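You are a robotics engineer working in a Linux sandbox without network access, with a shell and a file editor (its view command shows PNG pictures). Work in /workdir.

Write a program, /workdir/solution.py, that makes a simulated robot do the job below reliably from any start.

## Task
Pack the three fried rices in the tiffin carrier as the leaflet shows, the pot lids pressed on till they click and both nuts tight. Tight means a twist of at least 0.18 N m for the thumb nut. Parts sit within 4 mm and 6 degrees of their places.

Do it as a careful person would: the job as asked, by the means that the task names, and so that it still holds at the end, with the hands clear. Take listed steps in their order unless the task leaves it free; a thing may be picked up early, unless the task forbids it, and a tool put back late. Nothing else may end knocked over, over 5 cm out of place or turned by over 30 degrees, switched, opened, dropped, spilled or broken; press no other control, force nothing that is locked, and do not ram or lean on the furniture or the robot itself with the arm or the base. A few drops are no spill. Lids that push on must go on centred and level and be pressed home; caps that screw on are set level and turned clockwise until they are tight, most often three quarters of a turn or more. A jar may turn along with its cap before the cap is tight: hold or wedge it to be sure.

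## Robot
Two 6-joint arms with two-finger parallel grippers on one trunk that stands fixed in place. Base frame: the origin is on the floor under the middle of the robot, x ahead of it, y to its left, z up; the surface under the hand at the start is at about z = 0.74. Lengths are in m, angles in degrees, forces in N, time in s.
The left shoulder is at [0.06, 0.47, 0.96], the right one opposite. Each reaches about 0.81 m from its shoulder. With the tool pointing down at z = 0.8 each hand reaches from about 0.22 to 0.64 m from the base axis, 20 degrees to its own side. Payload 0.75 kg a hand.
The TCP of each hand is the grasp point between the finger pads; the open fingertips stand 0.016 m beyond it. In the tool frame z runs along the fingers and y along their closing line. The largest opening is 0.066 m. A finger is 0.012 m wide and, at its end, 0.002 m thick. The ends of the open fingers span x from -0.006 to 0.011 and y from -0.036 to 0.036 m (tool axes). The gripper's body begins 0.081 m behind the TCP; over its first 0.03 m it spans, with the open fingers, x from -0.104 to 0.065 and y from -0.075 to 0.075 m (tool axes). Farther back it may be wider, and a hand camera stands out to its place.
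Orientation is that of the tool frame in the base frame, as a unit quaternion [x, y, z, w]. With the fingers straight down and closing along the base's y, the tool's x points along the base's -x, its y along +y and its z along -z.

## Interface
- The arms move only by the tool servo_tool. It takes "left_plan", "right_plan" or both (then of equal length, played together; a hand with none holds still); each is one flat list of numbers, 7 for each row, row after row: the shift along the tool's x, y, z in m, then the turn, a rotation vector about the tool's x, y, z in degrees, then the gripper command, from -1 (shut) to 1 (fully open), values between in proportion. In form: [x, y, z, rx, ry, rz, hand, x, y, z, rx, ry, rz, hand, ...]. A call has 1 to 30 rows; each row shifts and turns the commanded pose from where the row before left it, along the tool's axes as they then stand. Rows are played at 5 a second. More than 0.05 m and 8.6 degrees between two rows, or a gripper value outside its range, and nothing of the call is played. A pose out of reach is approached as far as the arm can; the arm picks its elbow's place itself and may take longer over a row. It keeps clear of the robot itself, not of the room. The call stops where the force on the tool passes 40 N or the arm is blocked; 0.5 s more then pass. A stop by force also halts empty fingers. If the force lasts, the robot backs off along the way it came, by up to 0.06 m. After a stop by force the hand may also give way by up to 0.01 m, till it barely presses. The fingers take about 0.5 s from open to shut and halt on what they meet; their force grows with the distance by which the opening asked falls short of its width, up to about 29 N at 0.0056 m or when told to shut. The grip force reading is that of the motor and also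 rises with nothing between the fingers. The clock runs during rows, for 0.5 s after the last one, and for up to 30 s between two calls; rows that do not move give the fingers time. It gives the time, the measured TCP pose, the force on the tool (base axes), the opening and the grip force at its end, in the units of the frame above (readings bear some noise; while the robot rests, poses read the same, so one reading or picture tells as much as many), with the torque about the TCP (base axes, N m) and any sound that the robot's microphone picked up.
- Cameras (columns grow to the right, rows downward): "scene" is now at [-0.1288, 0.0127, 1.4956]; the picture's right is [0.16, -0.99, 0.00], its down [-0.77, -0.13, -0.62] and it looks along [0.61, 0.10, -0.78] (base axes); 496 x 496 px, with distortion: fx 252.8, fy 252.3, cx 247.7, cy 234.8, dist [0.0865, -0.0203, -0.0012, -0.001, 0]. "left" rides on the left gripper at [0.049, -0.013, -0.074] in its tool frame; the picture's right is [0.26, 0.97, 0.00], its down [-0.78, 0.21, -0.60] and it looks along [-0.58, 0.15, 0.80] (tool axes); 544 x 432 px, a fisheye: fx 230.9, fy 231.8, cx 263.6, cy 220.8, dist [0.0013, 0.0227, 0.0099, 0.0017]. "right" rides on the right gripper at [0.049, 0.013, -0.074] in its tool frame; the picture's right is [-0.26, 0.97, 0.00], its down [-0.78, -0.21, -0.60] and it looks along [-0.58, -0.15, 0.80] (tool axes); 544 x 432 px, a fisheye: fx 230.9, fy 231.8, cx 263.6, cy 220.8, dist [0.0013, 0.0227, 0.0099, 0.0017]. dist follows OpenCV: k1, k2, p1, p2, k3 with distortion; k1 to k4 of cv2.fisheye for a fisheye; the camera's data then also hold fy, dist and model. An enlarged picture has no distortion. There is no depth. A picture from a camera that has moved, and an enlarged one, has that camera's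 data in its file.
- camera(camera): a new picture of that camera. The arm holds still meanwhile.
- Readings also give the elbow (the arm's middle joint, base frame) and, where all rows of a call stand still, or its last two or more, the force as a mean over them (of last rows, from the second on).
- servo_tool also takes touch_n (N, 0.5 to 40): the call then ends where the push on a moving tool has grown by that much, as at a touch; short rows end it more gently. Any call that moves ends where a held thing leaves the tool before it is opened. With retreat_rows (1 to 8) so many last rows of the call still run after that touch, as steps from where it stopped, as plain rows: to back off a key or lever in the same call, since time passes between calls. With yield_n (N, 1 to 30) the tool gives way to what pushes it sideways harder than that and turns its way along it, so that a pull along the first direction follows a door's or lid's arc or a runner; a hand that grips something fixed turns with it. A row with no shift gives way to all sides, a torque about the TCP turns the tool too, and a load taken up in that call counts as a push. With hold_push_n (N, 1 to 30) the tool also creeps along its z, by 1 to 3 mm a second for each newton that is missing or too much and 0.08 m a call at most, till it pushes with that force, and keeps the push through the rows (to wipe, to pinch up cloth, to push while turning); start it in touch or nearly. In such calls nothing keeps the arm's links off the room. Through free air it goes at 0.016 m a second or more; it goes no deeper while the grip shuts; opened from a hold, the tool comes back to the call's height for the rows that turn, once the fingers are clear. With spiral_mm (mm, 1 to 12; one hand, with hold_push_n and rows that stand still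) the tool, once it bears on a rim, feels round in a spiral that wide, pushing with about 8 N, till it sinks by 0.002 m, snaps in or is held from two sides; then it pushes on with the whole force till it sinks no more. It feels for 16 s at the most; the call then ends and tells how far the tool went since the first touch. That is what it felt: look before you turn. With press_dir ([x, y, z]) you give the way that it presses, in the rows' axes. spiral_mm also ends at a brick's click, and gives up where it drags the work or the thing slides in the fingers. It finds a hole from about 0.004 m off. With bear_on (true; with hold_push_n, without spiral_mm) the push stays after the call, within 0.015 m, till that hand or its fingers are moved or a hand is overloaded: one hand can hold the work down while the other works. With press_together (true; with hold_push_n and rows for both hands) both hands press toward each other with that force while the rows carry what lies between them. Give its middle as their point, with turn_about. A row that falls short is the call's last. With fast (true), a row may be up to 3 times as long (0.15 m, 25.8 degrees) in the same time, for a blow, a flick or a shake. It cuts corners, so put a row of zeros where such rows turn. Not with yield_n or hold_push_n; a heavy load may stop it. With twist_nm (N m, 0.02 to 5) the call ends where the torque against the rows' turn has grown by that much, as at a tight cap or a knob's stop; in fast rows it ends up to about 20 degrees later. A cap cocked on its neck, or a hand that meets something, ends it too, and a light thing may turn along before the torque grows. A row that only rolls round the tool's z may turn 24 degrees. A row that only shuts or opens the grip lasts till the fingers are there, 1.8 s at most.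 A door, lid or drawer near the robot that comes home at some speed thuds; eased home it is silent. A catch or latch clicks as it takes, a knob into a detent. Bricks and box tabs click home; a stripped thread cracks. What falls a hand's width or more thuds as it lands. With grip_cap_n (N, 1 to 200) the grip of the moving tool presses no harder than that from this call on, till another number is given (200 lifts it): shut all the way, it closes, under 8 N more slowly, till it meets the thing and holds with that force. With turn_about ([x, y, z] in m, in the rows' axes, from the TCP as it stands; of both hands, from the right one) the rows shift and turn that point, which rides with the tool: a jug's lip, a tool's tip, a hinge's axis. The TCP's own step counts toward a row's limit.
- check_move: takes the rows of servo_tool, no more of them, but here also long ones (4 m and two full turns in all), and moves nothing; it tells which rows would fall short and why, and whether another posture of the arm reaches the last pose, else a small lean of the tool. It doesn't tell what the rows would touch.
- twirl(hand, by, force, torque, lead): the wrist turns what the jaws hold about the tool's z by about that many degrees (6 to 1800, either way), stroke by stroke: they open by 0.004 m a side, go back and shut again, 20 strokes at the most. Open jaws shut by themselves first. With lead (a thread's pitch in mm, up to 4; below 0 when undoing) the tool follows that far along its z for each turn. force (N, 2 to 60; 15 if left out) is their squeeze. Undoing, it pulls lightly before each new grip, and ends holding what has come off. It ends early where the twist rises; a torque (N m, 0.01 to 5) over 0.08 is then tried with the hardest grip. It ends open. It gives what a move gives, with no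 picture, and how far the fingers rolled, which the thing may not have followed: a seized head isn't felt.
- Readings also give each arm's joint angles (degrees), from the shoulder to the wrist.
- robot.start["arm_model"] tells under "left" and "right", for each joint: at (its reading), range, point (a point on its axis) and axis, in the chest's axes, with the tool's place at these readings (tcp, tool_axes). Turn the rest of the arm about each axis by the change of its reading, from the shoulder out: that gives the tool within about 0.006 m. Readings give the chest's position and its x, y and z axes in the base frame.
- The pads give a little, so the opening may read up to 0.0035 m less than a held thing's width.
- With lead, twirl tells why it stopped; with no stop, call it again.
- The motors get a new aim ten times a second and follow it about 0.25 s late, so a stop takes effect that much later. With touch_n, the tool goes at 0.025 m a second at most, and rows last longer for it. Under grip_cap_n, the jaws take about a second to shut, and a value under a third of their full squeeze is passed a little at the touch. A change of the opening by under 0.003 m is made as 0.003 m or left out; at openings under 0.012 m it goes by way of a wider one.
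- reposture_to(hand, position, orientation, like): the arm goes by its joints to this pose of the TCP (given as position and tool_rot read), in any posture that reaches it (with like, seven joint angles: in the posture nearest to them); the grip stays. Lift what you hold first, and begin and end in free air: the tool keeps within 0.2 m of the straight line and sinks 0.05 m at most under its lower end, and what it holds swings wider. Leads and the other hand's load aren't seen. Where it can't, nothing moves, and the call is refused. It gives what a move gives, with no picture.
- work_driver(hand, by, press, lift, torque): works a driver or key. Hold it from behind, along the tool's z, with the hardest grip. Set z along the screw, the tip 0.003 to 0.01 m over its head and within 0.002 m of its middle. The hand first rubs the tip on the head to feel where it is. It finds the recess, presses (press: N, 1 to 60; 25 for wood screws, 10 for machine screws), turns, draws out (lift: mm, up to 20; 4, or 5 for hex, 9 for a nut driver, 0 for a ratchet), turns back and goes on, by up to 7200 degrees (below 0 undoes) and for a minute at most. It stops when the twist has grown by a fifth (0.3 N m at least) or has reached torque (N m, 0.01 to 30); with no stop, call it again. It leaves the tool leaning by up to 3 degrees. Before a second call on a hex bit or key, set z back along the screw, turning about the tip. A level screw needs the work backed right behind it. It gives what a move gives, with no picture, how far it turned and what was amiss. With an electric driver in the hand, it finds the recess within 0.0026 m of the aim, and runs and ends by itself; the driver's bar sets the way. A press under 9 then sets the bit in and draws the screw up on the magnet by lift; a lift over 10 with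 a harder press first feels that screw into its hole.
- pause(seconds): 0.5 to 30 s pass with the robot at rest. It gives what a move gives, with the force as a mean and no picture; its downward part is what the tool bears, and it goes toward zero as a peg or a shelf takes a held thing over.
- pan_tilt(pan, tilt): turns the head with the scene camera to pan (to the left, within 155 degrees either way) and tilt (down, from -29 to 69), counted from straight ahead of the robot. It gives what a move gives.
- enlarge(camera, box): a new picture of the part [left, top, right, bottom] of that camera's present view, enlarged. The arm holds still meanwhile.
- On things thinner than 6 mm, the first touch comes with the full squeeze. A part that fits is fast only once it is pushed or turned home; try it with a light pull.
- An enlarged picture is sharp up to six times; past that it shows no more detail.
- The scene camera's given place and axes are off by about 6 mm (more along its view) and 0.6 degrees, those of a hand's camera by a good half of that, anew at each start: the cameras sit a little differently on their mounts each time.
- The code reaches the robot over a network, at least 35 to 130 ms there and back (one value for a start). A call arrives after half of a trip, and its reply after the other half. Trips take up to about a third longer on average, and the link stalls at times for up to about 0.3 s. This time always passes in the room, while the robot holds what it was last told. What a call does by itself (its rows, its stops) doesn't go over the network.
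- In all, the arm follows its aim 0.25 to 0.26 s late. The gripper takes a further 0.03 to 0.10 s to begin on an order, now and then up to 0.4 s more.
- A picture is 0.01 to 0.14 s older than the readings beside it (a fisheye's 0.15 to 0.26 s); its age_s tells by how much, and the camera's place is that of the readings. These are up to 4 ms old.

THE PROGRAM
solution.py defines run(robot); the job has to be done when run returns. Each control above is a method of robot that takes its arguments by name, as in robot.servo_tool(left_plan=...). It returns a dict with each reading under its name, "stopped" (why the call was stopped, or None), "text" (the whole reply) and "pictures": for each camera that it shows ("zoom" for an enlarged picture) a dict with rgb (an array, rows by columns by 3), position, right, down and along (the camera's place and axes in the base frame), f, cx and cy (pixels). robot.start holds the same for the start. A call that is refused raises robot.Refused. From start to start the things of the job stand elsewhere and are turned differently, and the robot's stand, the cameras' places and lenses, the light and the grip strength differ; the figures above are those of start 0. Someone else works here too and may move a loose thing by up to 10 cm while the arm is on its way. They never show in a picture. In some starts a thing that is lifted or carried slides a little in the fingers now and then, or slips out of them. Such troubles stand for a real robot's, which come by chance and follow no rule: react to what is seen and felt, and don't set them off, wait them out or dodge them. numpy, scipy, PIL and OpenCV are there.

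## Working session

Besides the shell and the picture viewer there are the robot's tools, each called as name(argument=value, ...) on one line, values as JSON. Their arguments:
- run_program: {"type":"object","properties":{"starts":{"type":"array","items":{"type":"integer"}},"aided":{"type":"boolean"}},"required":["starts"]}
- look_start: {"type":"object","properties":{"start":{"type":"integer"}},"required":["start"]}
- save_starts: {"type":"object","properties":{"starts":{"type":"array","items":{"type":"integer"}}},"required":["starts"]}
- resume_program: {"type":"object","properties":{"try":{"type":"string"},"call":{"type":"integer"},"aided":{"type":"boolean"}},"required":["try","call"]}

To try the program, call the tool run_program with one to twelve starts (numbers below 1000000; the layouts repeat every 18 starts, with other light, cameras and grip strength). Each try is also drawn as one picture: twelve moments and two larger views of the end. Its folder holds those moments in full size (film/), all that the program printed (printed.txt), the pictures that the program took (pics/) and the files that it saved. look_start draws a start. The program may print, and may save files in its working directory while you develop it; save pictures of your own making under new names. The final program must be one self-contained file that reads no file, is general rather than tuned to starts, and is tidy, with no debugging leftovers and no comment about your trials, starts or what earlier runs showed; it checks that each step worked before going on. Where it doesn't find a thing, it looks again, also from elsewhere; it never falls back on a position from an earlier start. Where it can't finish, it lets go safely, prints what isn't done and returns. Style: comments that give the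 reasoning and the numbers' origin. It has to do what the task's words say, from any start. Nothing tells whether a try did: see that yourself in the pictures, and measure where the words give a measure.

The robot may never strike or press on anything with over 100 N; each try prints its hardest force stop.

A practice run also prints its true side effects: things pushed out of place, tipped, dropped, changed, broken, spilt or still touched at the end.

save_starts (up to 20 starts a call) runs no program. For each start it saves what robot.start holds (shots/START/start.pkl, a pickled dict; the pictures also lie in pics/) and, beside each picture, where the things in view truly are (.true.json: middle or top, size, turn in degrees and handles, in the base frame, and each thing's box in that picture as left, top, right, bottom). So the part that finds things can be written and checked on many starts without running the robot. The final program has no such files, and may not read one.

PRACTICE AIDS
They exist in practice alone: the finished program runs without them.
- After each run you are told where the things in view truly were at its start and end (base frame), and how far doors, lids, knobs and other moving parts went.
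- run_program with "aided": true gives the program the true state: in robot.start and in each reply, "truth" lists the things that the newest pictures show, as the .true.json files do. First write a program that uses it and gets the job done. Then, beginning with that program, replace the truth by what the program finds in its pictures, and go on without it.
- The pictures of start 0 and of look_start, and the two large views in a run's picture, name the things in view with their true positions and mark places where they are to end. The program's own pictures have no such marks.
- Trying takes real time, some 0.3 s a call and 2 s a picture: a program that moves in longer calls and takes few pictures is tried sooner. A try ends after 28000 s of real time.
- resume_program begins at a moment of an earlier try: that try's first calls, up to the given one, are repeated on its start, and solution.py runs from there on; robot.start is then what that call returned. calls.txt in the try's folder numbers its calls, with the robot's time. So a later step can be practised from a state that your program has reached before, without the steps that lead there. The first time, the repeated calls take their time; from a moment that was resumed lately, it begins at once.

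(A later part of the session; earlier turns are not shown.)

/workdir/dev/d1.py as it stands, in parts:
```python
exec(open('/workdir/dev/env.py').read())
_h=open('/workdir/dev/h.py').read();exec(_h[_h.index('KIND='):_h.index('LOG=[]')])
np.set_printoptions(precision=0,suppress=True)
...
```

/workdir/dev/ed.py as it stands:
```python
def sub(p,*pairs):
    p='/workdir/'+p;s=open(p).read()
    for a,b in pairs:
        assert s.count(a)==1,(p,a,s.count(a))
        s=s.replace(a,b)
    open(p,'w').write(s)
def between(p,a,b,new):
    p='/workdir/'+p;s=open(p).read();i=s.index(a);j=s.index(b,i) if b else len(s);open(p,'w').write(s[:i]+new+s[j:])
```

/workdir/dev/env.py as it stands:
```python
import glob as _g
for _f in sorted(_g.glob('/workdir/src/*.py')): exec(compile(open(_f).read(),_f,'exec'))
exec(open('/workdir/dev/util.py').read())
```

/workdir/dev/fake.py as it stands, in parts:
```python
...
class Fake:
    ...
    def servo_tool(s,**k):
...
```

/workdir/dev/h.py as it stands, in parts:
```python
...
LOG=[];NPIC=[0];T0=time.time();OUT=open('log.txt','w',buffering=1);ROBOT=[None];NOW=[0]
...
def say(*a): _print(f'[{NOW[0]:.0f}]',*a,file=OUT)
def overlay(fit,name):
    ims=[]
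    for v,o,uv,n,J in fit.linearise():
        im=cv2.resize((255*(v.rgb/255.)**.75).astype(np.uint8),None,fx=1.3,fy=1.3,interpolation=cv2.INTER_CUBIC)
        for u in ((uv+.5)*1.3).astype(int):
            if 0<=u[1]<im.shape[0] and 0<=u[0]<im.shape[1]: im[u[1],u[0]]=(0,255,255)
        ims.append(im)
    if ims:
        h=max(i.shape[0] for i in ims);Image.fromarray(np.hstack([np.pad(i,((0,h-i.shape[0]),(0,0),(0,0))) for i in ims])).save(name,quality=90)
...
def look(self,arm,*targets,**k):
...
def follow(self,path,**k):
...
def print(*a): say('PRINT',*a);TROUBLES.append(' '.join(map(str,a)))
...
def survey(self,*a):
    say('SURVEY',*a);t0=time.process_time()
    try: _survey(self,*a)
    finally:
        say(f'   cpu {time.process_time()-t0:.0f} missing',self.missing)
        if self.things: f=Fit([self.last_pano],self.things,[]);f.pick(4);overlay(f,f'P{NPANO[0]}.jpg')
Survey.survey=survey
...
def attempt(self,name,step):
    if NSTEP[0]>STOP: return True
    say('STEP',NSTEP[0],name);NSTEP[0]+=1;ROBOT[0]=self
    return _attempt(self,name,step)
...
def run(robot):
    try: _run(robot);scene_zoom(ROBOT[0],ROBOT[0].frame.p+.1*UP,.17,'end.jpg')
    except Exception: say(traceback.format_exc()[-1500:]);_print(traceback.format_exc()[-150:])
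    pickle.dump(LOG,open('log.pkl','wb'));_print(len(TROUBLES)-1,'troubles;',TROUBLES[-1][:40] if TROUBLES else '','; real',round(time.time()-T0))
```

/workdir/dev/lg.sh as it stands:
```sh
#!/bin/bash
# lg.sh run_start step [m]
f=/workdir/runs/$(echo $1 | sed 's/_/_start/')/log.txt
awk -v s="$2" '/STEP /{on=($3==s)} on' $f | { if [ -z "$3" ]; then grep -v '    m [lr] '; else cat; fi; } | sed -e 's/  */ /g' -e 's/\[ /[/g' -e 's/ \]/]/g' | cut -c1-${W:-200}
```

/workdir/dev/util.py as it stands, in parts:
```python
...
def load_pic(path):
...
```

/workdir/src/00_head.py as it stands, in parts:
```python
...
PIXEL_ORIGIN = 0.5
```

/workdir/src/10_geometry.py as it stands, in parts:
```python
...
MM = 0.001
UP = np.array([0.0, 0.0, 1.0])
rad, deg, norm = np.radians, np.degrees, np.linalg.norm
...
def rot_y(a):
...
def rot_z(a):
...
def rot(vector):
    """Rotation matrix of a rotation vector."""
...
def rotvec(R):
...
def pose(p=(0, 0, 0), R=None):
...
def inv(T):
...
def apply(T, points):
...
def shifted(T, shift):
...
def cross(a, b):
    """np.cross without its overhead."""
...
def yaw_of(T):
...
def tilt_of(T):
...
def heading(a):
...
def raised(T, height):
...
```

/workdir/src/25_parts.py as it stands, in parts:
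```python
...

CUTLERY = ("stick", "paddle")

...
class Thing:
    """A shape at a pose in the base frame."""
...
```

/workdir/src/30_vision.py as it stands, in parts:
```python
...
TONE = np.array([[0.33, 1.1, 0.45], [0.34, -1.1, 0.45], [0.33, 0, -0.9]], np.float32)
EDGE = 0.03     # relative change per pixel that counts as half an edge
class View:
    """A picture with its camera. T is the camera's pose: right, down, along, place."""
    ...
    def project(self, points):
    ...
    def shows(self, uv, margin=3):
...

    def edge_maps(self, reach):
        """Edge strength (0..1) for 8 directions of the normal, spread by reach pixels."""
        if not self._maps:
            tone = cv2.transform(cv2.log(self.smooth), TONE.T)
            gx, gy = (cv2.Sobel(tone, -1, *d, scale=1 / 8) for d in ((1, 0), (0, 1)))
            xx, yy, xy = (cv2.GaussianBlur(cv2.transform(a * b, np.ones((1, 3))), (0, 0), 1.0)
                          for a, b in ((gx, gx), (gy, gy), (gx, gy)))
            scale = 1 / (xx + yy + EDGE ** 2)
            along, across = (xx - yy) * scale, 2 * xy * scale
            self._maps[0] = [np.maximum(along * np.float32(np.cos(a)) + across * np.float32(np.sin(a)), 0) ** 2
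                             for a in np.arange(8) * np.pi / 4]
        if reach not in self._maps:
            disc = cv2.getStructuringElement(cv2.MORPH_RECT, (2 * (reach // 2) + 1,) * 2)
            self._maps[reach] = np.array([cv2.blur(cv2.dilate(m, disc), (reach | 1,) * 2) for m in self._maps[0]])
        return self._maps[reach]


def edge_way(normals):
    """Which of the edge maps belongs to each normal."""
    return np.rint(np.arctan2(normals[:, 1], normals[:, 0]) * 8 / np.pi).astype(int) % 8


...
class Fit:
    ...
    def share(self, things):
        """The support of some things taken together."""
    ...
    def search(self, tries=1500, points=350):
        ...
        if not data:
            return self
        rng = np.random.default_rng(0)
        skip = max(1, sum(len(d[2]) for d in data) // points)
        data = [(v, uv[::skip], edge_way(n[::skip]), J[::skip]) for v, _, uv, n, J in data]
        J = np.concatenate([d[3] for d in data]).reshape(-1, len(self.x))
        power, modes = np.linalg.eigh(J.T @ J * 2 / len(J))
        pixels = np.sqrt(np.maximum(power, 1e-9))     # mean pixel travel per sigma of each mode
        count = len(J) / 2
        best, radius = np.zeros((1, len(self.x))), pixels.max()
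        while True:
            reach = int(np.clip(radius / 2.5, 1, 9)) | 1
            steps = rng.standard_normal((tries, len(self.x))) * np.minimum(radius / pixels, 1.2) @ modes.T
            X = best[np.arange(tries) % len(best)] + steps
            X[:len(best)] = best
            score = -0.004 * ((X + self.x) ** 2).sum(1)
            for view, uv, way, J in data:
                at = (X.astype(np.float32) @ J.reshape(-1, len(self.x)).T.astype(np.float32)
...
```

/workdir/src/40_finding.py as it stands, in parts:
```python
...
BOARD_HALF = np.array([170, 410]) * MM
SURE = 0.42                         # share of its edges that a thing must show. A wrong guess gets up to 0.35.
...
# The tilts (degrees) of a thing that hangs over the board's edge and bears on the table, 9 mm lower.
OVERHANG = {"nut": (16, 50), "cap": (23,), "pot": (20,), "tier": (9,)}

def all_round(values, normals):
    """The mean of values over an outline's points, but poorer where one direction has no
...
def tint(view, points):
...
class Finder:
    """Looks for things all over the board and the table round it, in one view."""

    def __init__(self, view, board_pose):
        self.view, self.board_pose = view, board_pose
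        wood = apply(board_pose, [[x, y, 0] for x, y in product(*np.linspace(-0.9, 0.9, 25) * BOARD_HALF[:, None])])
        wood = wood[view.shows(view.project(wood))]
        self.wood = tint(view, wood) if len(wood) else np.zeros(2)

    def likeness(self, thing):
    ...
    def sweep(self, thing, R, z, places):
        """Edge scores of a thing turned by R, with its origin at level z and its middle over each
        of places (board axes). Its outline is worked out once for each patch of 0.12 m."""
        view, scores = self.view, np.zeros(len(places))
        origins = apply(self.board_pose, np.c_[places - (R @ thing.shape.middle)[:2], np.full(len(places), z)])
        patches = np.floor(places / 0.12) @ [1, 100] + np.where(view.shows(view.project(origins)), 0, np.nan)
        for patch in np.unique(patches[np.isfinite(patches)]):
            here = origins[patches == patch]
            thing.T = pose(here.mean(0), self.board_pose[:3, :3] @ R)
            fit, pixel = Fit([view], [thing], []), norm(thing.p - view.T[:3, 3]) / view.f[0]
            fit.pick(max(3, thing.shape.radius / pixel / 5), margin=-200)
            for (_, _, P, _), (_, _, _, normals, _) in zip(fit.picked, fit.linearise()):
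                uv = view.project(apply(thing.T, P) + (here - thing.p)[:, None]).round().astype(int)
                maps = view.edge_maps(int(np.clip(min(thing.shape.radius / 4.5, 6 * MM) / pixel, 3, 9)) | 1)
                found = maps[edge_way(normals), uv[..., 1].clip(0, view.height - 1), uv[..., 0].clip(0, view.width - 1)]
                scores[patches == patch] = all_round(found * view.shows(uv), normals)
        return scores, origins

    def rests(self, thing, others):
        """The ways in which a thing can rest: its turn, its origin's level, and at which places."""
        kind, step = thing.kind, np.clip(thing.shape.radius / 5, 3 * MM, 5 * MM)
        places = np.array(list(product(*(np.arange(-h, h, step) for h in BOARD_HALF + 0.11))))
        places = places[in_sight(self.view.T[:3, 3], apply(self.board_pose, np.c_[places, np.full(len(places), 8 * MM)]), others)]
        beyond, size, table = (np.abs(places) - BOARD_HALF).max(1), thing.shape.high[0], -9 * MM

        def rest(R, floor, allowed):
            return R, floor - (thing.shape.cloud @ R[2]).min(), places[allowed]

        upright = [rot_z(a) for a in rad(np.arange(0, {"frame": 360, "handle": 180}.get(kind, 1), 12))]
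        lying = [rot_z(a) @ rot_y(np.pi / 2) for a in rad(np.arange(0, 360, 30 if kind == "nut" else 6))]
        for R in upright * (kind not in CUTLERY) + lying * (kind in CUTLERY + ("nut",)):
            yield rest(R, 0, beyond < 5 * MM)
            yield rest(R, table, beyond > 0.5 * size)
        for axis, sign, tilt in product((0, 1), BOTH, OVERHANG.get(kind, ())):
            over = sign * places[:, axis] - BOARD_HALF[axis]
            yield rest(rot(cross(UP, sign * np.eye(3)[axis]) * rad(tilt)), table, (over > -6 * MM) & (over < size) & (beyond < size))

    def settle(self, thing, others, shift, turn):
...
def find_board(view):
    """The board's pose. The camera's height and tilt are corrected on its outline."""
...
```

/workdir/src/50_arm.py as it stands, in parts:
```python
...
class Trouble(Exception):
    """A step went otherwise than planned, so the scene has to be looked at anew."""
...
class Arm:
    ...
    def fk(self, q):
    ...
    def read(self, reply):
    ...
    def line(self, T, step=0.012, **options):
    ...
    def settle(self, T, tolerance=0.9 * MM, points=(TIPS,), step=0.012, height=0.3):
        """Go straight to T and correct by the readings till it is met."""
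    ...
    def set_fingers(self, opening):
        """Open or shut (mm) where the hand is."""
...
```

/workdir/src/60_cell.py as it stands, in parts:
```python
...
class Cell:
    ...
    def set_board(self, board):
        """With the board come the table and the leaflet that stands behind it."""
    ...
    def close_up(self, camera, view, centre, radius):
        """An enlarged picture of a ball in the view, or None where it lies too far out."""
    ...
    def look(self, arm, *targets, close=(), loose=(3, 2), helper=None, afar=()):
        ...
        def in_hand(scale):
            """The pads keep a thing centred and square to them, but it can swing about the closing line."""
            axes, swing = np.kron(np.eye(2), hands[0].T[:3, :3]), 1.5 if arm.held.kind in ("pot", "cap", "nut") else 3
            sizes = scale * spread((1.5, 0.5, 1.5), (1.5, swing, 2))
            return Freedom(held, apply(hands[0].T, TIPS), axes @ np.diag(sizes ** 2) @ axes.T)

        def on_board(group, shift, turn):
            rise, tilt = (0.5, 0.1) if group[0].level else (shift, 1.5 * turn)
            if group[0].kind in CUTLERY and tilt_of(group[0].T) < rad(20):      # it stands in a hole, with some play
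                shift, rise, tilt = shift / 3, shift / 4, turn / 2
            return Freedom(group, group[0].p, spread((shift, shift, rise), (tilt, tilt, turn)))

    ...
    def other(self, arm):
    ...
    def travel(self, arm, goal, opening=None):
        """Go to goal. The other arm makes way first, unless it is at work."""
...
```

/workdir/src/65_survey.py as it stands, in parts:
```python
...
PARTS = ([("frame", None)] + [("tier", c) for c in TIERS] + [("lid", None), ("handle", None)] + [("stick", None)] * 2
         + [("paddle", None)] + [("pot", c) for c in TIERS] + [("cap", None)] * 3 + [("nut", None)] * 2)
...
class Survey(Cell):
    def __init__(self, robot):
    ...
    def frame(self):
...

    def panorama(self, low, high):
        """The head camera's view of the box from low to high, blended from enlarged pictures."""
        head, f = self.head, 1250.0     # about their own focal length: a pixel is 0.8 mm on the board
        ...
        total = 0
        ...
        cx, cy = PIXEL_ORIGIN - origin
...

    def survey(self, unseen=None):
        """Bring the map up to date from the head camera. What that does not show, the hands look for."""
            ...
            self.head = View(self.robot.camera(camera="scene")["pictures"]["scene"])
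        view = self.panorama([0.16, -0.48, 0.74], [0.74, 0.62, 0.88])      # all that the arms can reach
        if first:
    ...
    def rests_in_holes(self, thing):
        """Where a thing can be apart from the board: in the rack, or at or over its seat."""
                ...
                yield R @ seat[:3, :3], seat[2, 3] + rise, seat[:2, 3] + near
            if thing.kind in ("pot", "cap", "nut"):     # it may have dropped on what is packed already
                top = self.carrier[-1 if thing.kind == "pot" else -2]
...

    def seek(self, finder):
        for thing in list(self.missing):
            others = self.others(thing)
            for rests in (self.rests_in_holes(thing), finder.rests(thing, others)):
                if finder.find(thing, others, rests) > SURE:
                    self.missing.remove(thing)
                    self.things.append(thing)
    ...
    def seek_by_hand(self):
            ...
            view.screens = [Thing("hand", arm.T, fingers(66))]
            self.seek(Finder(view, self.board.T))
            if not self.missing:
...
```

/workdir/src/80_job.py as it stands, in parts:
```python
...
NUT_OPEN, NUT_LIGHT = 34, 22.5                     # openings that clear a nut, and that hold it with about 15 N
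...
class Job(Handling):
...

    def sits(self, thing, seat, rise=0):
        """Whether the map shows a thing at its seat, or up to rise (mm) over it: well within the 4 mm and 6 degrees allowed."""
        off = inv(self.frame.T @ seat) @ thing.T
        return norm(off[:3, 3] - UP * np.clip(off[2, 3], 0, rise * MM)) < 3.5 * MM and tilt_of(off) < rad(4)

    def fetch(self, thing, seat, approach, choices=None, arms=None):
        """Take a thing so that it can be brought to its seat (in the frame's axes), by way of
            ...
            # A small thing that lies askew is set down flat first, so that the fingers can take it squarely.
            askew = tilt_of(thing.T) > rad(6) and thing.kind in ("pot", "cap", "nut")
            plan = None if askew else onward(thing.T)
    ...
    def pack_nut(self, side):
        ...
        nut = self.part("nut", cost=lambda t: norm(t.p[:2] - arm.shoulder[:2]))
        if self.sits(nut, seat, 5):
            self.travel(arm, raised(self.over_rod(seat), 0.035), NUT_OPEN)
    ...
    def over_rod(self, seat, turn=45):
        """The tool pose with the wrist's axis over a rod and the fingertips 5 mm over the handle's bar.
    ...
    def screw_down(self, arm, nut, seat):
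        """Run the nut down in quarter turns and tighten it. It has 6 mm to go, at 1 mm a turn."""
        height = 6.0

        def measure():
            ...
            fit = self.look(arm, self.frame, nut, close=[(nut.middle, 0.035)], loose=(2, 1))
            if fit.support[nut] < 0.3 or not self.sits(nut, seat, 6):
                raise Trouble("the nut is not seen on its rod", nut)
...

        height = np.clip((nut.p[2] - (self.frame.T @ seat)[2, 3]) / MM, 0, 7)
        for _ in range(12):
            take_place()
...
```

```bash
cd /workdir; python - <<'E'
exec(open('dev/ed.py').read())
between('src/30_vision.py','    def edge_maps(self','def edge_way','''    def edge_maps(self, reach):
        """Edge strength (0..255) for 8 directions of the normal, spread over an odd reach of pixels."""
        if not self._maps:
            along = across = total = np.float32(0)
            for weights in TONE.T:
                tone = cv2.transform(cv2.log(self.smooth), weights[None])
                gx, gy = (cv2.Sobel(tone, -1, *d, scale=1 / 8) for d in ((1, 0), (0, 1)))
                along, across, total = along + gx * gx - gy * gy, across + 2 * gx * gy, total + gx * gx + gy * gy
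            along, across, total = (cv2.GaussianBlur(m, (0, 0), 1.0) for m in (along, across, total + EDGE ** 2))
            shares = (cv2.addWeighted(along, np.cos(a), across, np.sin(a), 0) / total for a in np.arange(8) * np.pi / 4)
            self._maps[1] = np.array([cv2.convertScaleAbs(share.clip(0) ** 2, alpha=255) for share in shares])
        if reach not in self._maps:
            square = np.ones((reach, reach), np.uint8)
            self._maps[reach] = np.array([cv2.blur(cv2.dilate(m, square), square.shape) for m in self._maps[1]])
        return self._maps[reach]


''')
sub('src/30_vision.py',("        count = len(J) / 2\n","        count = 255 * len(J) / 2\n"))
sub('src/40_finding.py',("all_round(found * view.shows(uv), normals)","all_round(found * view.shows(uv) / 255, normals)"))
between('src/65_survey.py','    def panorama(self','    def survey','''    def panorama(self):
        """The head camera's view of all that the arms can reach, blended from enlarged pictures."""
        head, f = self.head, 1250.0     # about their own focal length: a pixel is 0.8 mm on the board
        corners = np.array([[x, y, z] for x, z in ((0.19, 0.74), (0.74, 0.74), (0.68, 0.94)) for y in (-0.43, 0.69)])
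        uv, local = head.project(corners).clip(2, head.width - 3), apply(inv(head.T), corners)
        origin, end = (extreme(local[:, :2] / local[:, 2:], 0) * f for extreme in (np.min, np.max))
        total = np.zeros((*(end - origin).astype(int)[::-1], 4), np.float32)
        for u, v in product(*(np.linspace(a, b, 2 + int((b - a) / 88)).astype(int).tolist() for a, b in zip(uv.min(0), uv.max(0) - 100))):
            tile = View(self.robot.enlarge(camera="scene", box=[u, v, u + 100, v + 100])["pictures"]["zoom"])
            # Each has its own exposure, so they fade into each other.
            weight = np.outer(*(np.bartlett(n + 2)[1:-1] for n in (tile.height, tile.width)))[..., None]
            layers = np.dstack([tile.rgb * weight, weight]).astype(np.float32)
            total += cv2.warpAffine(layers, np.c_[np.diag(f / tile.f), -origin - tile.centre * f / tile.f], total.shape[1::-1])
        cx, cy = PIXEL_ORIGIN - origin
        axes = dict(zip(("right", "down", "along", "position"), head.T[:3].T))
        return View(dict(rgb=cv2.convertScaleAbs(total[..., :3] / np.maximum(total[..., 3:], 1e-9)), f=f, cx=cx, cy=cy, **axes))

''')
sub('src/65_survey.py',("self.panorama([0.16, -0.48, 0.74], [0.74, 0.62, 0.88])      # all that the arms can reach","self.panorama()"))
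E
cat > dev/d2.py <<'E'
import resource
exec(open('/workdir/dev/env.py').read())
mem=lambda:resource.getrusage(resource.RUSAGE_SELF).ru_maxrss//1024
np.set_printoptions(precision=0,suppress=True)
print('base',mem())
for s in sys.argv[1:]:
    p=pickle.load(open(f'runs/{s}/pano1.pkl','rb'));v=View(p)
    corners = np.array([[x, y, z] for x, z in ((0.19, 0.74), (0.74, 0.74), (0.68, 0.94)) for y in (-0.43, 0.69)]);uv=v.project(corners);print(uv.min(0),uv.max(0),v.rgb.shape)
    a,b=uv.min(0).astype(int).clip(0),uv.max(0).astype(int);p['rgb']=p['rgb'][a[1]:b[1],a[0]:b[0]].copy();p['cx']-=a[0];p['cy']-=a[1];del v;v=View(p);t0=time.time()
    c=Survey.__new__(Survey);c.walls=[None,None];c.things=[];c.carrier=[];c.bound=None;c.missing=[Thing(k,pose(),colour=col) for k,col in PARTS]
    b=find_board(v);print('board',mem());c.set_board(b);c.things.append(b);F=Finder(v,b.T);_f=F.find
    def find(t,*a):
        r=_f(t,*a)
        if r:print(f'{t.kind[:3]} {r:.2f}',end=' ')
        return r
    F.find=find;c.seek(F);print(c.missing,mem(),f'{time.time()-t0:.0f}s');del v,F,_f
E
cat dev/util.py | head -5; python dev/d2.py 012_start21 013_start48
```

```text
import glob,json,pickle,time,sys,os
from PIL import Image
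def load_pic(path):
    p=json.load(open(path[:-4]+'.json'));p['rgb']=np.array(Image.open(path).convert('RGB'));return p
def draw(view,things,blockers=(),scale=2,gap=3,gain=1.0,crop=None,col=(0,255,255)):
base 83
[90. -6.] [1876.  728.] (786, 2112, 3)
board 177
fra 0.70 tie 0.69 tie 0.84 tie 0.68 lid 0.75 han 0.77 sti 0.77 sti 0.75 pad 0.56 pot 0.61 pot 0.68 pot 0.58 cap 0.96 cap 0.94 cap 0.89 nut 0.82 nut 0.21 [nut] 191 58s
[102.  -8.] [1888.  728.] (786, 2125, 3)
board 191
fra 0.79 tie 0.76 tie 0.83 tie 0.75 lid 0.76 han 0.72 sti 0.80 sti 0.76 pad 0.67 pot 0.63 pot 0.75 pot 0.60 cap 0.95 cap 0.88 cap 0.68 nut 0.76 nut 0.56 [] 191 62s
```

```bash
cd /workdir; W=175 dev/lg.sh 013_47 14 | sed -n '7,48p'; W=150 dev/lg.sh 013_129 0 | tail -6;  W=150 dev/lg.sh 013_129 14 | head -12
```

```text
[1641] L158 r sc0.63 d[-0.3 0.4 0.2][-0.1 -0. -0.] | nut 0.53/315 [-0. -0.1 0.1] y-0.5 t89.7
[1651] L159 r sc0.72 d[0.3 -0.6 0.1][0. 0. 0.1] | held 0.69/54 [1.3 -0.1 -1.1] [0.7 -0.6 -0.2] @[-24.6 -362.5 32.1] t89.4
[1651] PUT_DOWN right [414.3 -304.6 749.]
[1662] L160 r sc0.81 d[1. 1.8 2.7][0.6 -0.4 -0.5] | held 0.75/54 [1.5 0.3 -1.2] [1.8 -0.9 -0.5] @[7.8 -331.8 25.8] t1.1
[1668] LET_GO right
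[1671] L161 r sc0.83 d[-2.2 -0.7 -1.1][-0.2 -0.5 0.2] | nut 0.70/59 [-0.1 -1.2 2.5] y0.0 t0.0
[1671] GRAB right nut [-0.5 -1.9 22.]
[1671] q [25. 28. 111. -0. 42. -5.] lean 0.0
[1677] L162 r sc0.66 d[0.7 -0. -1.1][-0.4 1.1 -0.1] | nut 0.49/314 [-0.7 -0.4 0.7] y0.1 t0.1
[1682] L163 r sc0.65 d[-0.1 0.1 0.2][0. 0.1 0.1] | nut 0.50/316 [0.1 0. -0.4] y-0.1 t0.1
[1691] L164 r sc0.76 d[0.3 -0. -0.5][0.2 -0.1 0.] | held 0.75/69 [0.1 -0.2 -0.5] [1.2 -1.5 0.1] @[8.3 -334.1 30.6] t2.1
[1691] START_NUT right [0. -76. 174.8]
[1699] L165 r sc0.60 d[1.9 -0.3 0.5][-0.2 -0.1 0.] | frame 0.45/290 [0.8 0.5 -1.1] y-0.8 t1.0 | held 0.53/286 [0.5 0.3 0.5] [2.5 -0.5 0.] @[3. -77.1 207.1] t1.5
[1706] L166 r sc0.60 d[-0.8 0. -0.5][-0.1 -0. 0.] | frame 0.51/262 [-0.7 -0.4 2.] y0.2 t1.1 | held 0.53/283 [0.2 -0. 0.] [2.1 0. 0.1] @[-1. -75.1 188.6] t1.3
[1720] L167 r sc0.67 d[-0.1 0.7 -0.6][0.1 0.2 -0.3] | frame 0.50/83 [-0.1 1.4 -1.3] y-0.6 t1.2 | held 0.52/290 [0.7 0.8 1.6] [5.3 -1.8 0.2] @[-2.5 -75.3 183.8] t3.8
[1724] SCREW_DOWN right nut [0. -76. 174.8]
[1724] L168 r sc0.67 d[0.1 -0.1 -0.4][0.1 -0. -0.] | frame 0.51/86 [0. 0.1 0.2] y-0.0 t1.2 | nut 0.55/328 [-2.6 0.9 2.3] y-0.0 t4.0
[1724] PRINT the right nut: the nut is not seen on its rod
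[1724] FREE_HANDS
[1730] SURVEY nut
[1736] LOSE nut
[1736] find nut 0.73 [411.7 -49. 932.] y-3 t1
[1736] cpu 4 missing []
[1736] FETCH nut [0. -76. 174.8] 0.032
[1736] GRAB right nut [1. 1.7 22.]
[1736] q [50. 43. 44. 0. 92. -7.] lean 0.0
[1752] L169 r sc0.60 d[-1.1 0.6 -0.8][-0. -0.4 0.1] | nut 0.49/317 [0.7 0.4 0.3] y0.9 t0.7
[1758] L170 r sc0.59 d[-0.2 0.1 0.3][-0.1 0.1 -0.1] | nut 0.49/320 [-0.1 -0.4 0.3] y0.4 t0.7
[1766] L171 r sc0.63 d[0.4 -0.1 -0.7][0. -0.1 0.1] | held 0.72/58 [0.7 0.8 -5.1] [-3.1 -0.3 0.1] @[-2.9 -74.7 192.3] t3.7
[1766] START_NUT right [0. -76. 174.8]
[1770] STOPPED stopped in row 4 (right hand): the held thing left the tool; the commanded pose is now the measured one
[1770] PRINT the right nut: the right arm: stopped in row 4 (right hand): the held thing left the tool; the commanded pose is now the measured one
[1770] FREE_HANDS
[1771] LOSE nut
[1771] SURVEY None
[1778] find nut 0.72 [405.6 -62.6 928.3] y-3 t1
[1778] cpu 4 missing []
[1792] SCREW_DOWN right nut [0. -76. 174.8]
[1792] L172 r sc0.54 d[-0.1 -0.2 1.6][0.1 0.1 0.1] | frame 0.49/235 [2.1 -0.3 0.9] y-0.5 t1.0 | nut 0.57/323 [0.9 -0.3 5.6] y-0.0 t2.7
[1824] L173 r sc0.50 d[0.9 -0. 0.3][-0. 0.1 0.5] | frame 0.49/294 [-0.6 -1.5 0.2] y0.2 t0.7 | nut 0.48/327 [-0. -1.4 5.7] y0.0 t2.5
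[1852] L174 r sc0.53 d[0. 0.2 -0.1][-0.1 -0.1 0.] | frame 0.49/283 [1.5 0.2 0.1] y-0.7 t0.8 | nut 0.56/330 [0.7 -0.9 4.5] y-0.0 t2.3
[1878] L175 r sc0.53 d[0.1 0. 0.][-0.1 0.1 -0.1] | frame 0.52/291 [0.2 0. 0.1] y-0.0 t0.8 | nut 0.54/327 [0.1 -0.6 4.6] y0.0 t2.9
[62] L2 l sc0.67 d[0.8 -0.4 0.1][0.2 0.2 0.1]
[74] L3 r sc0.75 d[-2.7 8.9 1.9][1. -0.7 -3.7]
[79] L4 r sc0.73 d[-0.6 0.2 0.6][0.1 -0.4 0.1]
[90] L5 r sc0.73 d[1. -1.1 -0.9][0.4 0.1 0.]
[90] find nut 0.47 [579.2 -344.8 752.6] y-3 t86
[90] cpu 56 missing []
[1074] STEP 14 the right nut
[1074] FETCH nut [0. -76. 174.8] 0.032
[1074] PRINT the right nut: no way to bring the nut to its place
[1074] FREE_HANDS
[1077] SURVEY None
[1083] cpu 3 missing []
[1083] FETCH nut [0. -76. 174.8] 0.032
[1083] PRINT the right nut: no way to bring the nut to its place
[1083] FREE_HANDS
[1083] SURVEY None
[1083] cpu 2 missing []
[1083] FETCH nut [0. -76. 174.8] 0.032
```

```bash
cd /workdir; grep -E "find (frame|paddle)" runs/013_start129/log.txt | head -2; ls runs/013_start129/pics | head -24 | tr '\n' ' '; python - <<'E'
from PIL import Image
import numpy as np
ims=[Image.open(f'runs/{s}/L005.jpg').crop((150,60,560,400)).resize((820,680),Image.BICUBIC) for s in ('013_start129','012_start21')]
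o=Image.new('RGB',(1640,680))
for k,i in enumerate(ims):o.paste(i,(820*k,0))
o.save('tmp/a.png')
E
```

```text
[13]    find frame 0.71 [443.5  34.9 749. ] y0 t0
[13]    find paddle 0.57 [ 536.2 -320.4  749. ] y-9 t0
000_left.json 000_left.png 000_right.json 000_right.png 000_scene.json 000_scene.png 006_scene.json 006_scene.png 007_zoom.json 007_zoom.png 008_zoom.json 008_zoom.png 009_zoom.json 009_zoom.png 010_zoom.json 010_zoom.png 011_zoom.json 011_zoom.png 012_zoom.json 012_zoom.png 014_zoom.json 014_zoom.png 015_zoom.json 015_zoom.png 
```

View /workdir/tmp/a.png

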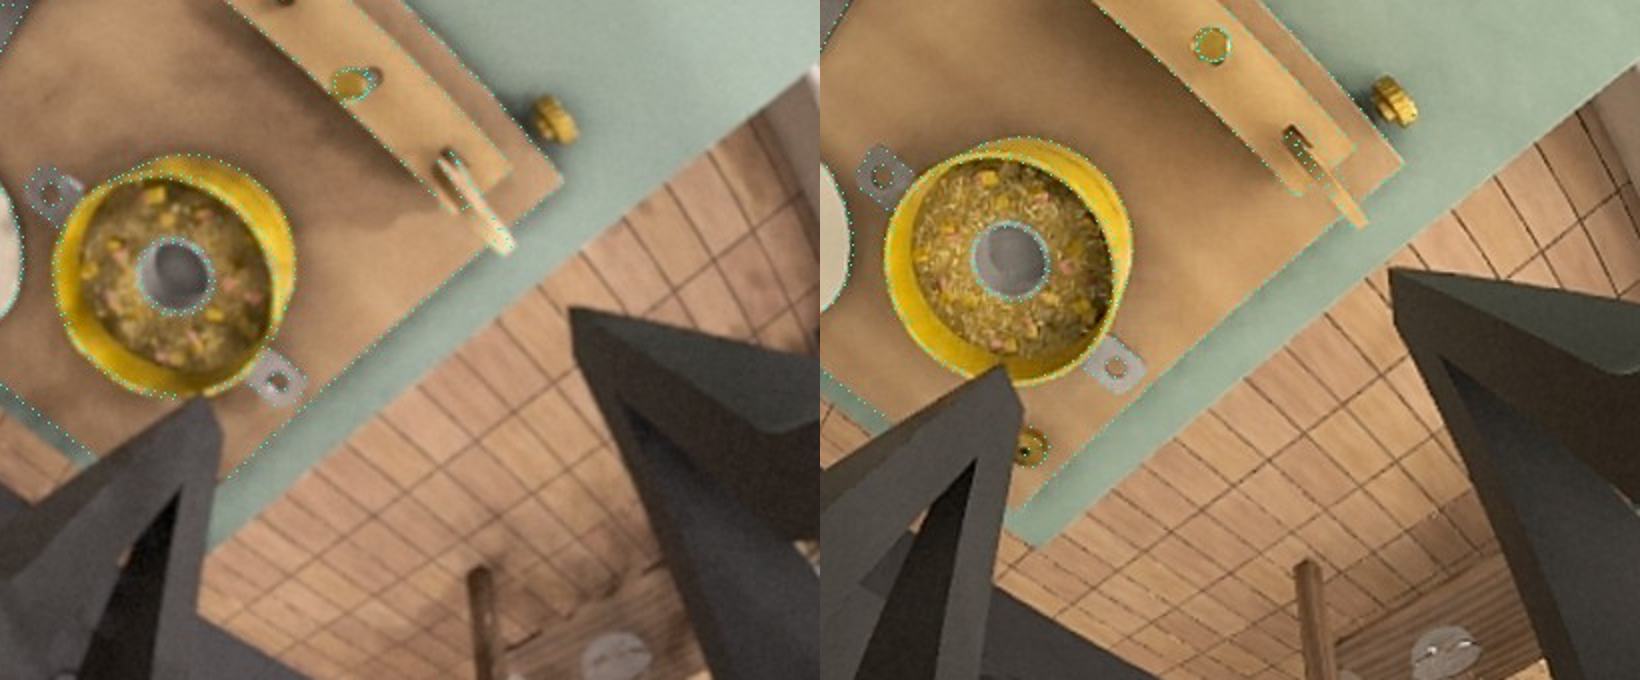

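```bash
cd /workdir; python - <<'E'
exec(open('dev/ed.py').read())
sub('src/40_finding.py',('''OVERHANG = {"nut": (16, 50), "cap": (23,), "pot": (20,), "tier": (9,)}''','''OVERHANG = {"nut": 16, "cap": 23, "pot": 20, "tier": 9}
LYING = {"nut": (50, 90), "stick": (90,), "paddle": (90,)}      # tilts at which a thing can lie anywhere; a nut on rim and collar'''),
('''        lying = [rot_z(a) @ rot_y(np.pi / 2) for a in rad(np.arange(0, 360, 30 if kind == "nut" else 6))]
        for R in upright * (kind not in CUTLERY) + lying * (kind in CUTLERY + ("nut",)):
            yield rest(R, 0, beyond < 5 * MM)
            yield rest(R, table, beyond > 0.5 * size)
        for axis, sign, tilt in product((0, 1), BOTH, OVERHANG.get(kind, ())):
            over = sign * places[:, axis] - BOARD_HALF[axis]
            yield rest(rot(cross(UP, sign * np.eye(3)[axis]) * rad(tilt)), table, (over > -6 * MM) & (over < size) & (beyond < size))
''','''        lying = [rot_z(a) @ rot_y(rad(tilt)) for a in rad(np.arange(0, 360, 6 if kind in CUTLERY else 30)) for tilt in LYING.get(kind, ())]
        for R in upright * (kind not in CUTLERY) + lying:
            yield rest(R, 0, beyond < 5 * MM)
            yield rest(R, table, beyond > 0.2 * size)
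        for axis, sign in product((0, 1), BOTH) if kind in OVERHANG else ():
            over, R = sign * places[:, axis] - BOARD_HALF[axis], rot(cross(UP, sign * np.eye(3)[axis]) * rad(OVERHANG[kind]))
            yield rest(R, table, (over > -6 * MM) & (over < size) & (beyond < size))
'''),
('''    def __init__(self, view, board_pose):
        self.view, self.board_pose = view, board_pose
        wood = apply(board_pose, [[x, y, 0] for x, y in product(*np.linspace(-0.9, 0.9, 25) * BOARD_HALF[:, None])])
        wood = wood[view.shows(view.project(wood))]
        self.wood = tint(view, wood) if len(wood) else np.zeros(2)
''','''    def __init__(self, view, board_pose, wide=None):
        """The board's own tint is taken from the view, or from a wide one of the same camera."""
        self.view, self.board_pose, wide = view, board_pose, wide or view
        wood = apply(board_pose, [[x, y, 0] for x, y in product(*np.linspace(-0.9, 0.9, 25) * BOARD_HALF[:, None])])
        wood = wood[wide.shows(wide.project(wood))]
        self.wood = tint(wide, wood) if len(wood) else np.zeros(2)
'''))
sub('src/65_survey.py',('''    def seek(self, finder):
        for thing in list(self.missing):
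            others = self.others(thing)
            for rests in (self.rests_in_holes(thing), finder.rests(thing, others)):
                if finder.find(thing, others, rests) > SURE:
''','''    def seek(self, finder, camera=None):
        """Look for the missing things. With the view of a hand's camera, a small thing's
        likeliest place is enlarged, since the wide picture does not show how it lies."""
        for thing in list(self.missing):
            others = self.others(thing)
            for rests in (list(self.rests_in_holes(thing)), list(finder.rests(thing, others))):
                sure = finder.find(thing, others, rests)
                zoom = camera and thing.kind in SMALL and sure > SURE / 2 and self.close_up(camera, finder.view, thing.middle, 0.04)
                if zoom:
                    sure = Finder(zoom, self.board.T, finder.view).find(thing, others, rests)
                if sure > SURE:
'''),("self.seek(Finder(view, self.board.T))","self.seek(Finder(view, self.board.T), arm.name)"),('if thing.kind in ("pot", "cap", "nut"):','if thing.kind in SMALL:'))
sub('src/25_parts.py',('CUTLERY = ("stick", "paddle")','CUTLERY, SMALL = ("stick", "paddle"), ("pot", "cap", "nut")'))
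sub('src/60_cell.py',('arm.held.kind in ("pot", "cap", "nut")','arm.held.kind in SMALL'))
sub('src/80_job.py',('thing.kind in ("pot", "cap", "nut")','thing.kind in SMALL'))
E
cat dev/replay.py | head -30; cat > dev/d3.py <<'E'
exec(open('/workdir/dev/env.py').read())
np.set_printoptions(precision=1,suppress=True);ims=[]
for s in sys.argv[1:]:
    L=[l for l in pickle.load(open(f'runs/{s}/log.pkl','rb')) if l[0]=='look'][4]
    f=sorted(glob.glob(f'runs/{s}/pics/*_right.png'))[3];v=View(load_pic(f),L[3]@L[6])
    th=[Thing(k,T,colour=c) for k,c,T,*_ in L[8]];b=[t for t in th if t.kind=='board'][0];F=Finder(v,b.T);n=Thing('nut',pose())
    R=list(F.rests(n,th))
    for tl in (50,90):
        t0=time.time();q=F.find(n,th,[r for r in R if abs(deg(tilt_of(r[0]))-tl)<3]);print(s,tl,f'{q:.2f}',apply(inv(b.T),n.middle)*1e3,deg(tilt_of(n.T)).round(),deg(np.arctan2(n.T[1,2],n.T[0,2])).round(),round(time.time()-t0))
E
python dev/d3.py 013_start129 012_start21 012_start41
```

```text
exec(open('/workdir/dev/env.py').read())
def looks(run): return {l[-1]:l for l in pickle.load(open(f'/workdir/runs/{run}/log.pkl','rb')) if l[0]=='look'}
def things_of(l):
    th=[Thing(k,T,colour=c) for k,c,T,*_ in l[8]];held=[t for t,x in zip(th,l[8]) if x[3]]
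    return th,(held[0] if held else None)
def pics_of(run):
    """picture files grouped by look"""
    fs=sorted(glob.glob(f'/workdir/runs/{run}/pics/*.png'));return fs
def rebuild(run,n):
    """a Job in the state after look n (the other arm parked)"""
    exec(open('/workdir/dev/fake.py').read().split("exec(open('/workdir/dev/env.py').read())")[1],globals())
    L=looks(run);l=L[n];Cell.find_mount=staticmethod(lambda arm,v:setattr(arm,'mount',inv(arm.fk(arm.q))@v.T))
    c=Job(Fake(0));th,held=things_of(l);c.things=th;c.set_board([t for t in th if t.kind=='board'][0]);c.carrier=[t for t in th if t.kind=='frame']
    c.carrier+=[t for t in th if t is not held and t.kind!='frame' and norm(t.p[:2]-c.frame.p[:2])<.09 and t.p[2]>.7515]
    for a in c.arms:
        a.place(a.ik(tool_at(np.array([0.25, 1.17 * a.shoulder[1], 1.04]), 0.0)))
        if a.name==l[1]:
            a.errors,a.mount,a.width=l[5],l[6],l[7];a.held=held
            if held: a.grip=a.anchor=inv(l[3])@held.T
            a.place(l[2]);arm=a
    return c,arm
def why(c,arm,goal,rise=0.03,radius=.5):
    gap=c.gaps(arm,arm.width);print('goal q',deg(arm.ik(goal)).round(),'gap',round(gap(goal)*1e3),'start',round(gap(arm.T)*1e3))
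    for T in c.arch(arm,arm.T,goal,max(arm.T[2,3],goal[2,3])+rise,radius)[::3]: print('  ',(T[:3,3]*1e3).round(),deg(arm.ik(T)).round(),round(gap(T)*1e3))
013_start129 50 0.45 [ 179.5 -380.4    1.6] 47.0 9.0 5
013_start129 90 0.46 [ 184.  -380.     4.1] 85.0 -4.0 5
012_start21 50 0.48 [ 179.8 -380.5    1.1] 44.0 10.0 5
012_start21 90 0.54 [ 184.3 -380.2    4.1] 83.0 -3.0 5
012_start41 50 0.77 [ 176.7 -330.4    2.6] 56.0 3.0 4
012_start41 90 0.43 [ 177.2 -330.4    4. ] 89.0 2.0 4
```

```bash
cd /workdir; python - <<'E'
exec(open('dev/ed.py').read())
sub('src/60_cell.py',('''            rise, tilt = (0.5, 0.1) if group[0].level else (shift, 1.5 * turn)
''','''            rise, tilt = (0.1, 0.01) if group is self.carrier else (0.5, 0.1) if group[0].level else (shift, 1.5 * turn)
'''))
sub('src/80_job.py',('''    def sits(self, thing, seat, rise=0):
        """Whether the map shows a thing at its seat, or up to rise (mm) over it: well within the 4 mm and 6 degrees allowed."""
        off = inv(self.frame.T @ seat) @ thing.T
        return norm(off[:3, 3] - UP * np.clip(off[2, 3], 0, rise * MM)) < 3.5 * MM and tilt_of(off) < rad(4)
''','''    def sits(self, thing, seat, rise=0):
        """Whether the map shows a thing at its seat, or up to rise (mm) over it: well within the 4 mm and
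        6 degrees allowed. A nut so near its seat can only be on the rod, so there twice as much will do."""
        off, slack = inv(self.frame.T @ seat) @ thing.T, 2 if thing.kind == "nut" else 1
        return norm(off[:3, 3] - UP * np.clip(off[2, 3], 0, rise * MM)) < slack * 3.5 * MM and tilt_of(off) < slack * rad(4)
'''),("if self.sits(nut, seat, 5):","if self.sits(nut, seat, 9):"),("not self.sits(nut, seat, 6):","not self.sits(nut, seat, 9):"),
("It has 6 mm to go, at 1 mm a turn.\"\"\"\n        height = 6.0\n","It has up to 8 mm to go, at 1 mm a turn.\"\"\"\n        height = np.clip((nut.p[2] - (self.frame.T @ seat)[2, 3]) / MM, 0, 8)\n"),
("        height = np.clip((nut.p[2] - (self.frame.T @ seat)[2, 3]) / MM, 0, 7)\n",""))
sub('dev/h.py',("im=cv2.resize((255*(v.rgb/255.)**.75).astype(np.uint8),None,fx=1.3,fy=1.3,interpolation=cv2.INTER_CUBIC)","im=cv2.resize(LUT[v.rgb],None,fx=1.3,fy=1.3,interpolation=cv2.INTER_CUBIC)"),
("def overlay(","LUT=(255*(np.arange(256)/255)**.75).astype(np.uint8)\ndef overlay("),
("overlay(f,f'P{NPANO[0]}.jpg')","overlay(f,f'P{NPANO[0]}.jpg');self.last_pano=None"),("if self.things: f=","if self.things and self.last_pano: f="),
("'; real',round(time.time()-T0))","'; real',round(time.time()-T0),'cpu',round(time.process_time()),'MB',__import__('resource').getrusage(0).ru_maxrss//1024)"),
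("    say('STEP',NSTEP[0],name);","    pickle.dump(LOG,open('log.pkl','wb'));say('STEP',NSTEP[0],name);"))
E
cat > dev/x5.py <<'E'
def start_nut(self, arm, seat):
    nut = arm.held;say('START_NUT',arm.name)
    seat = seat @ pose(R=rot_z(yaw_of(self.over_rod(seat, 0) @ arm.grip @ inv(self.frame.T @ seat))))
    def tool(height, aside=(0,0)):
        T=self.frame.T @ seat @ pose(UP * height * MM, rot_z(rad(45))) @ inv(arm.grip)
        return shifted(T,np.r_[aside,0]*MM)
    def where(tag):
        self.look(arm, self.frame, close=[(nut.p, 0.035)], loose=(2, 1.5),afar=[(apply(self.frame.T@seat,UP*0.0),.05)])
        e=(nut.p-(self.frame.T @ seat)[:3,3])/MM;say('  NUT',tag,e,'tilt',deg(rotvec((inv(G0)@arm.grip)[:3,:3])));return e
    def kin(tag): say('  KIN',tag,(nut.p-(self.frame.T @ seat)[:3,3])/MM,'F',np.array(arm.reply[arm.name+'_contact_force']))
    self.travel(arm, tool(32));G0=arm.grip;where('far')
    trials=[('peck',(0,0)),('s4',(0,0)),('feel',(0,0)),('s4',(2,-1)),('s6',(-1,2.2)),('feel',(-2,-1)),('s3',(1,2))]
    for n,(method,aside) in enumerate(trials+[('s5',(0,0)),('feel',(0,0))]*3):
        say('TRIAL',method,aside)
        arm.settle(tool(19,aside), 0.8 * MM, [arm.grip[:3, 3]]);where('hover');arm.settle(tool(19,aside), 0.8 * MM, [arm.grip[:3, 3]])
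        if method=='peck':
            for k in range(3):
                arm.line(tool(7,aside),0.004,free=False);kin('touch');e=where('touch')
                if e[2]<10.5: break
                aside=np.array(aside)-0.8*e[:2]
                if k<2: arm.line(tool(18,aside),.004)
        elif method=='feel':
            arm.line(tool(10,aside),0.004,free=False);kin('touch')
            a=np.linspace(0,1,25);arm.follow([tool(9,aside+(1+3*s)*heading(6*np.pi*s)[:2]) for s in a]+[tool(6)],free=False);kin('end');e=where('end')
        else:
            arm.line(tool(14,aside),0.004,free=False);kin('touch');t0=NOW[0]
            r=self.robot.servo_tool(**{arm.name+'_plan':[0,0,0,0,0,0,-1]*3},hold_push_n=6,spiral_mm=int(method[1]));arm.read(r);arm.aim=arm.fk(arm.q)
            say('  TEXT',round(NOW[0]-t0,1),r['stopped'],{k:v for k,v in r.items() if k not in self.robot.start and k not in('text','pictures')},r['text'][:260].replace('\n',' | '));kin('end');e=where('end')
        ok=e[2]<10.8;say('RESULT',method,'OK' if ok else 'FAIL')
        if ok and n>=len(trials)-1:
            arm.held=None;return arm.set_fingers(NUT_OPEN)
        arm.line(raised(arm.T,.013),.005)
    raise Trouble("the nut does not go on its rod")
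Job.start_nut=start_nut
E
bash dev/mk.sh dev/h.py dev/x5.py; python dev/names.py; grep -h "text\|Text" runs/008_start3/log.txt | head -3 | cut -c1-200; for s in 36 47 129; do echo == $s; for k in 2 5 8 12; do dev/lg.sh 013_$s $k m | awk '/INSERT/{on=1} /LOWER/{on=0} on&&/ L[0-9]/{n++} on&&/n22|n2[0-9]/{f++} END{printf "%d/%d ",n,f}'; done; for k in 3 6 9 4 7 10 11 15 16 17; do dev/lg.sh 013_$s $k m | awk '/INSERT/{on=1} /LOWER/{on=0} on&&/ L[0-9]/{n++} on&&/n22|n2[0-9]/{f++} END{printf "%d/%d ",n,f}'; done; echo; done
```

```text
undefined []
attrs []
unused ['align', 'truth_world', '__repr__', 'on_level']
== 36
3/2 4/3 3/2 4/2 3/0 3/0 3/0 2/0 2/0 2/0 2/0 3/0 3/0 3/0 
== 47
3/2 3/2 4/2 6/4 3/0 3/1 3/0 2/0 3/1 2/1 2/0 3/1 4/0 3/0 
== 129
3/2 4/3 4/2 3/2 3/0 5/2 3/0 2/0 2/0 2/0 2/0 0/0 0/0 0/0 grep: runs/008_start3/log.txt: No such file or directory
```

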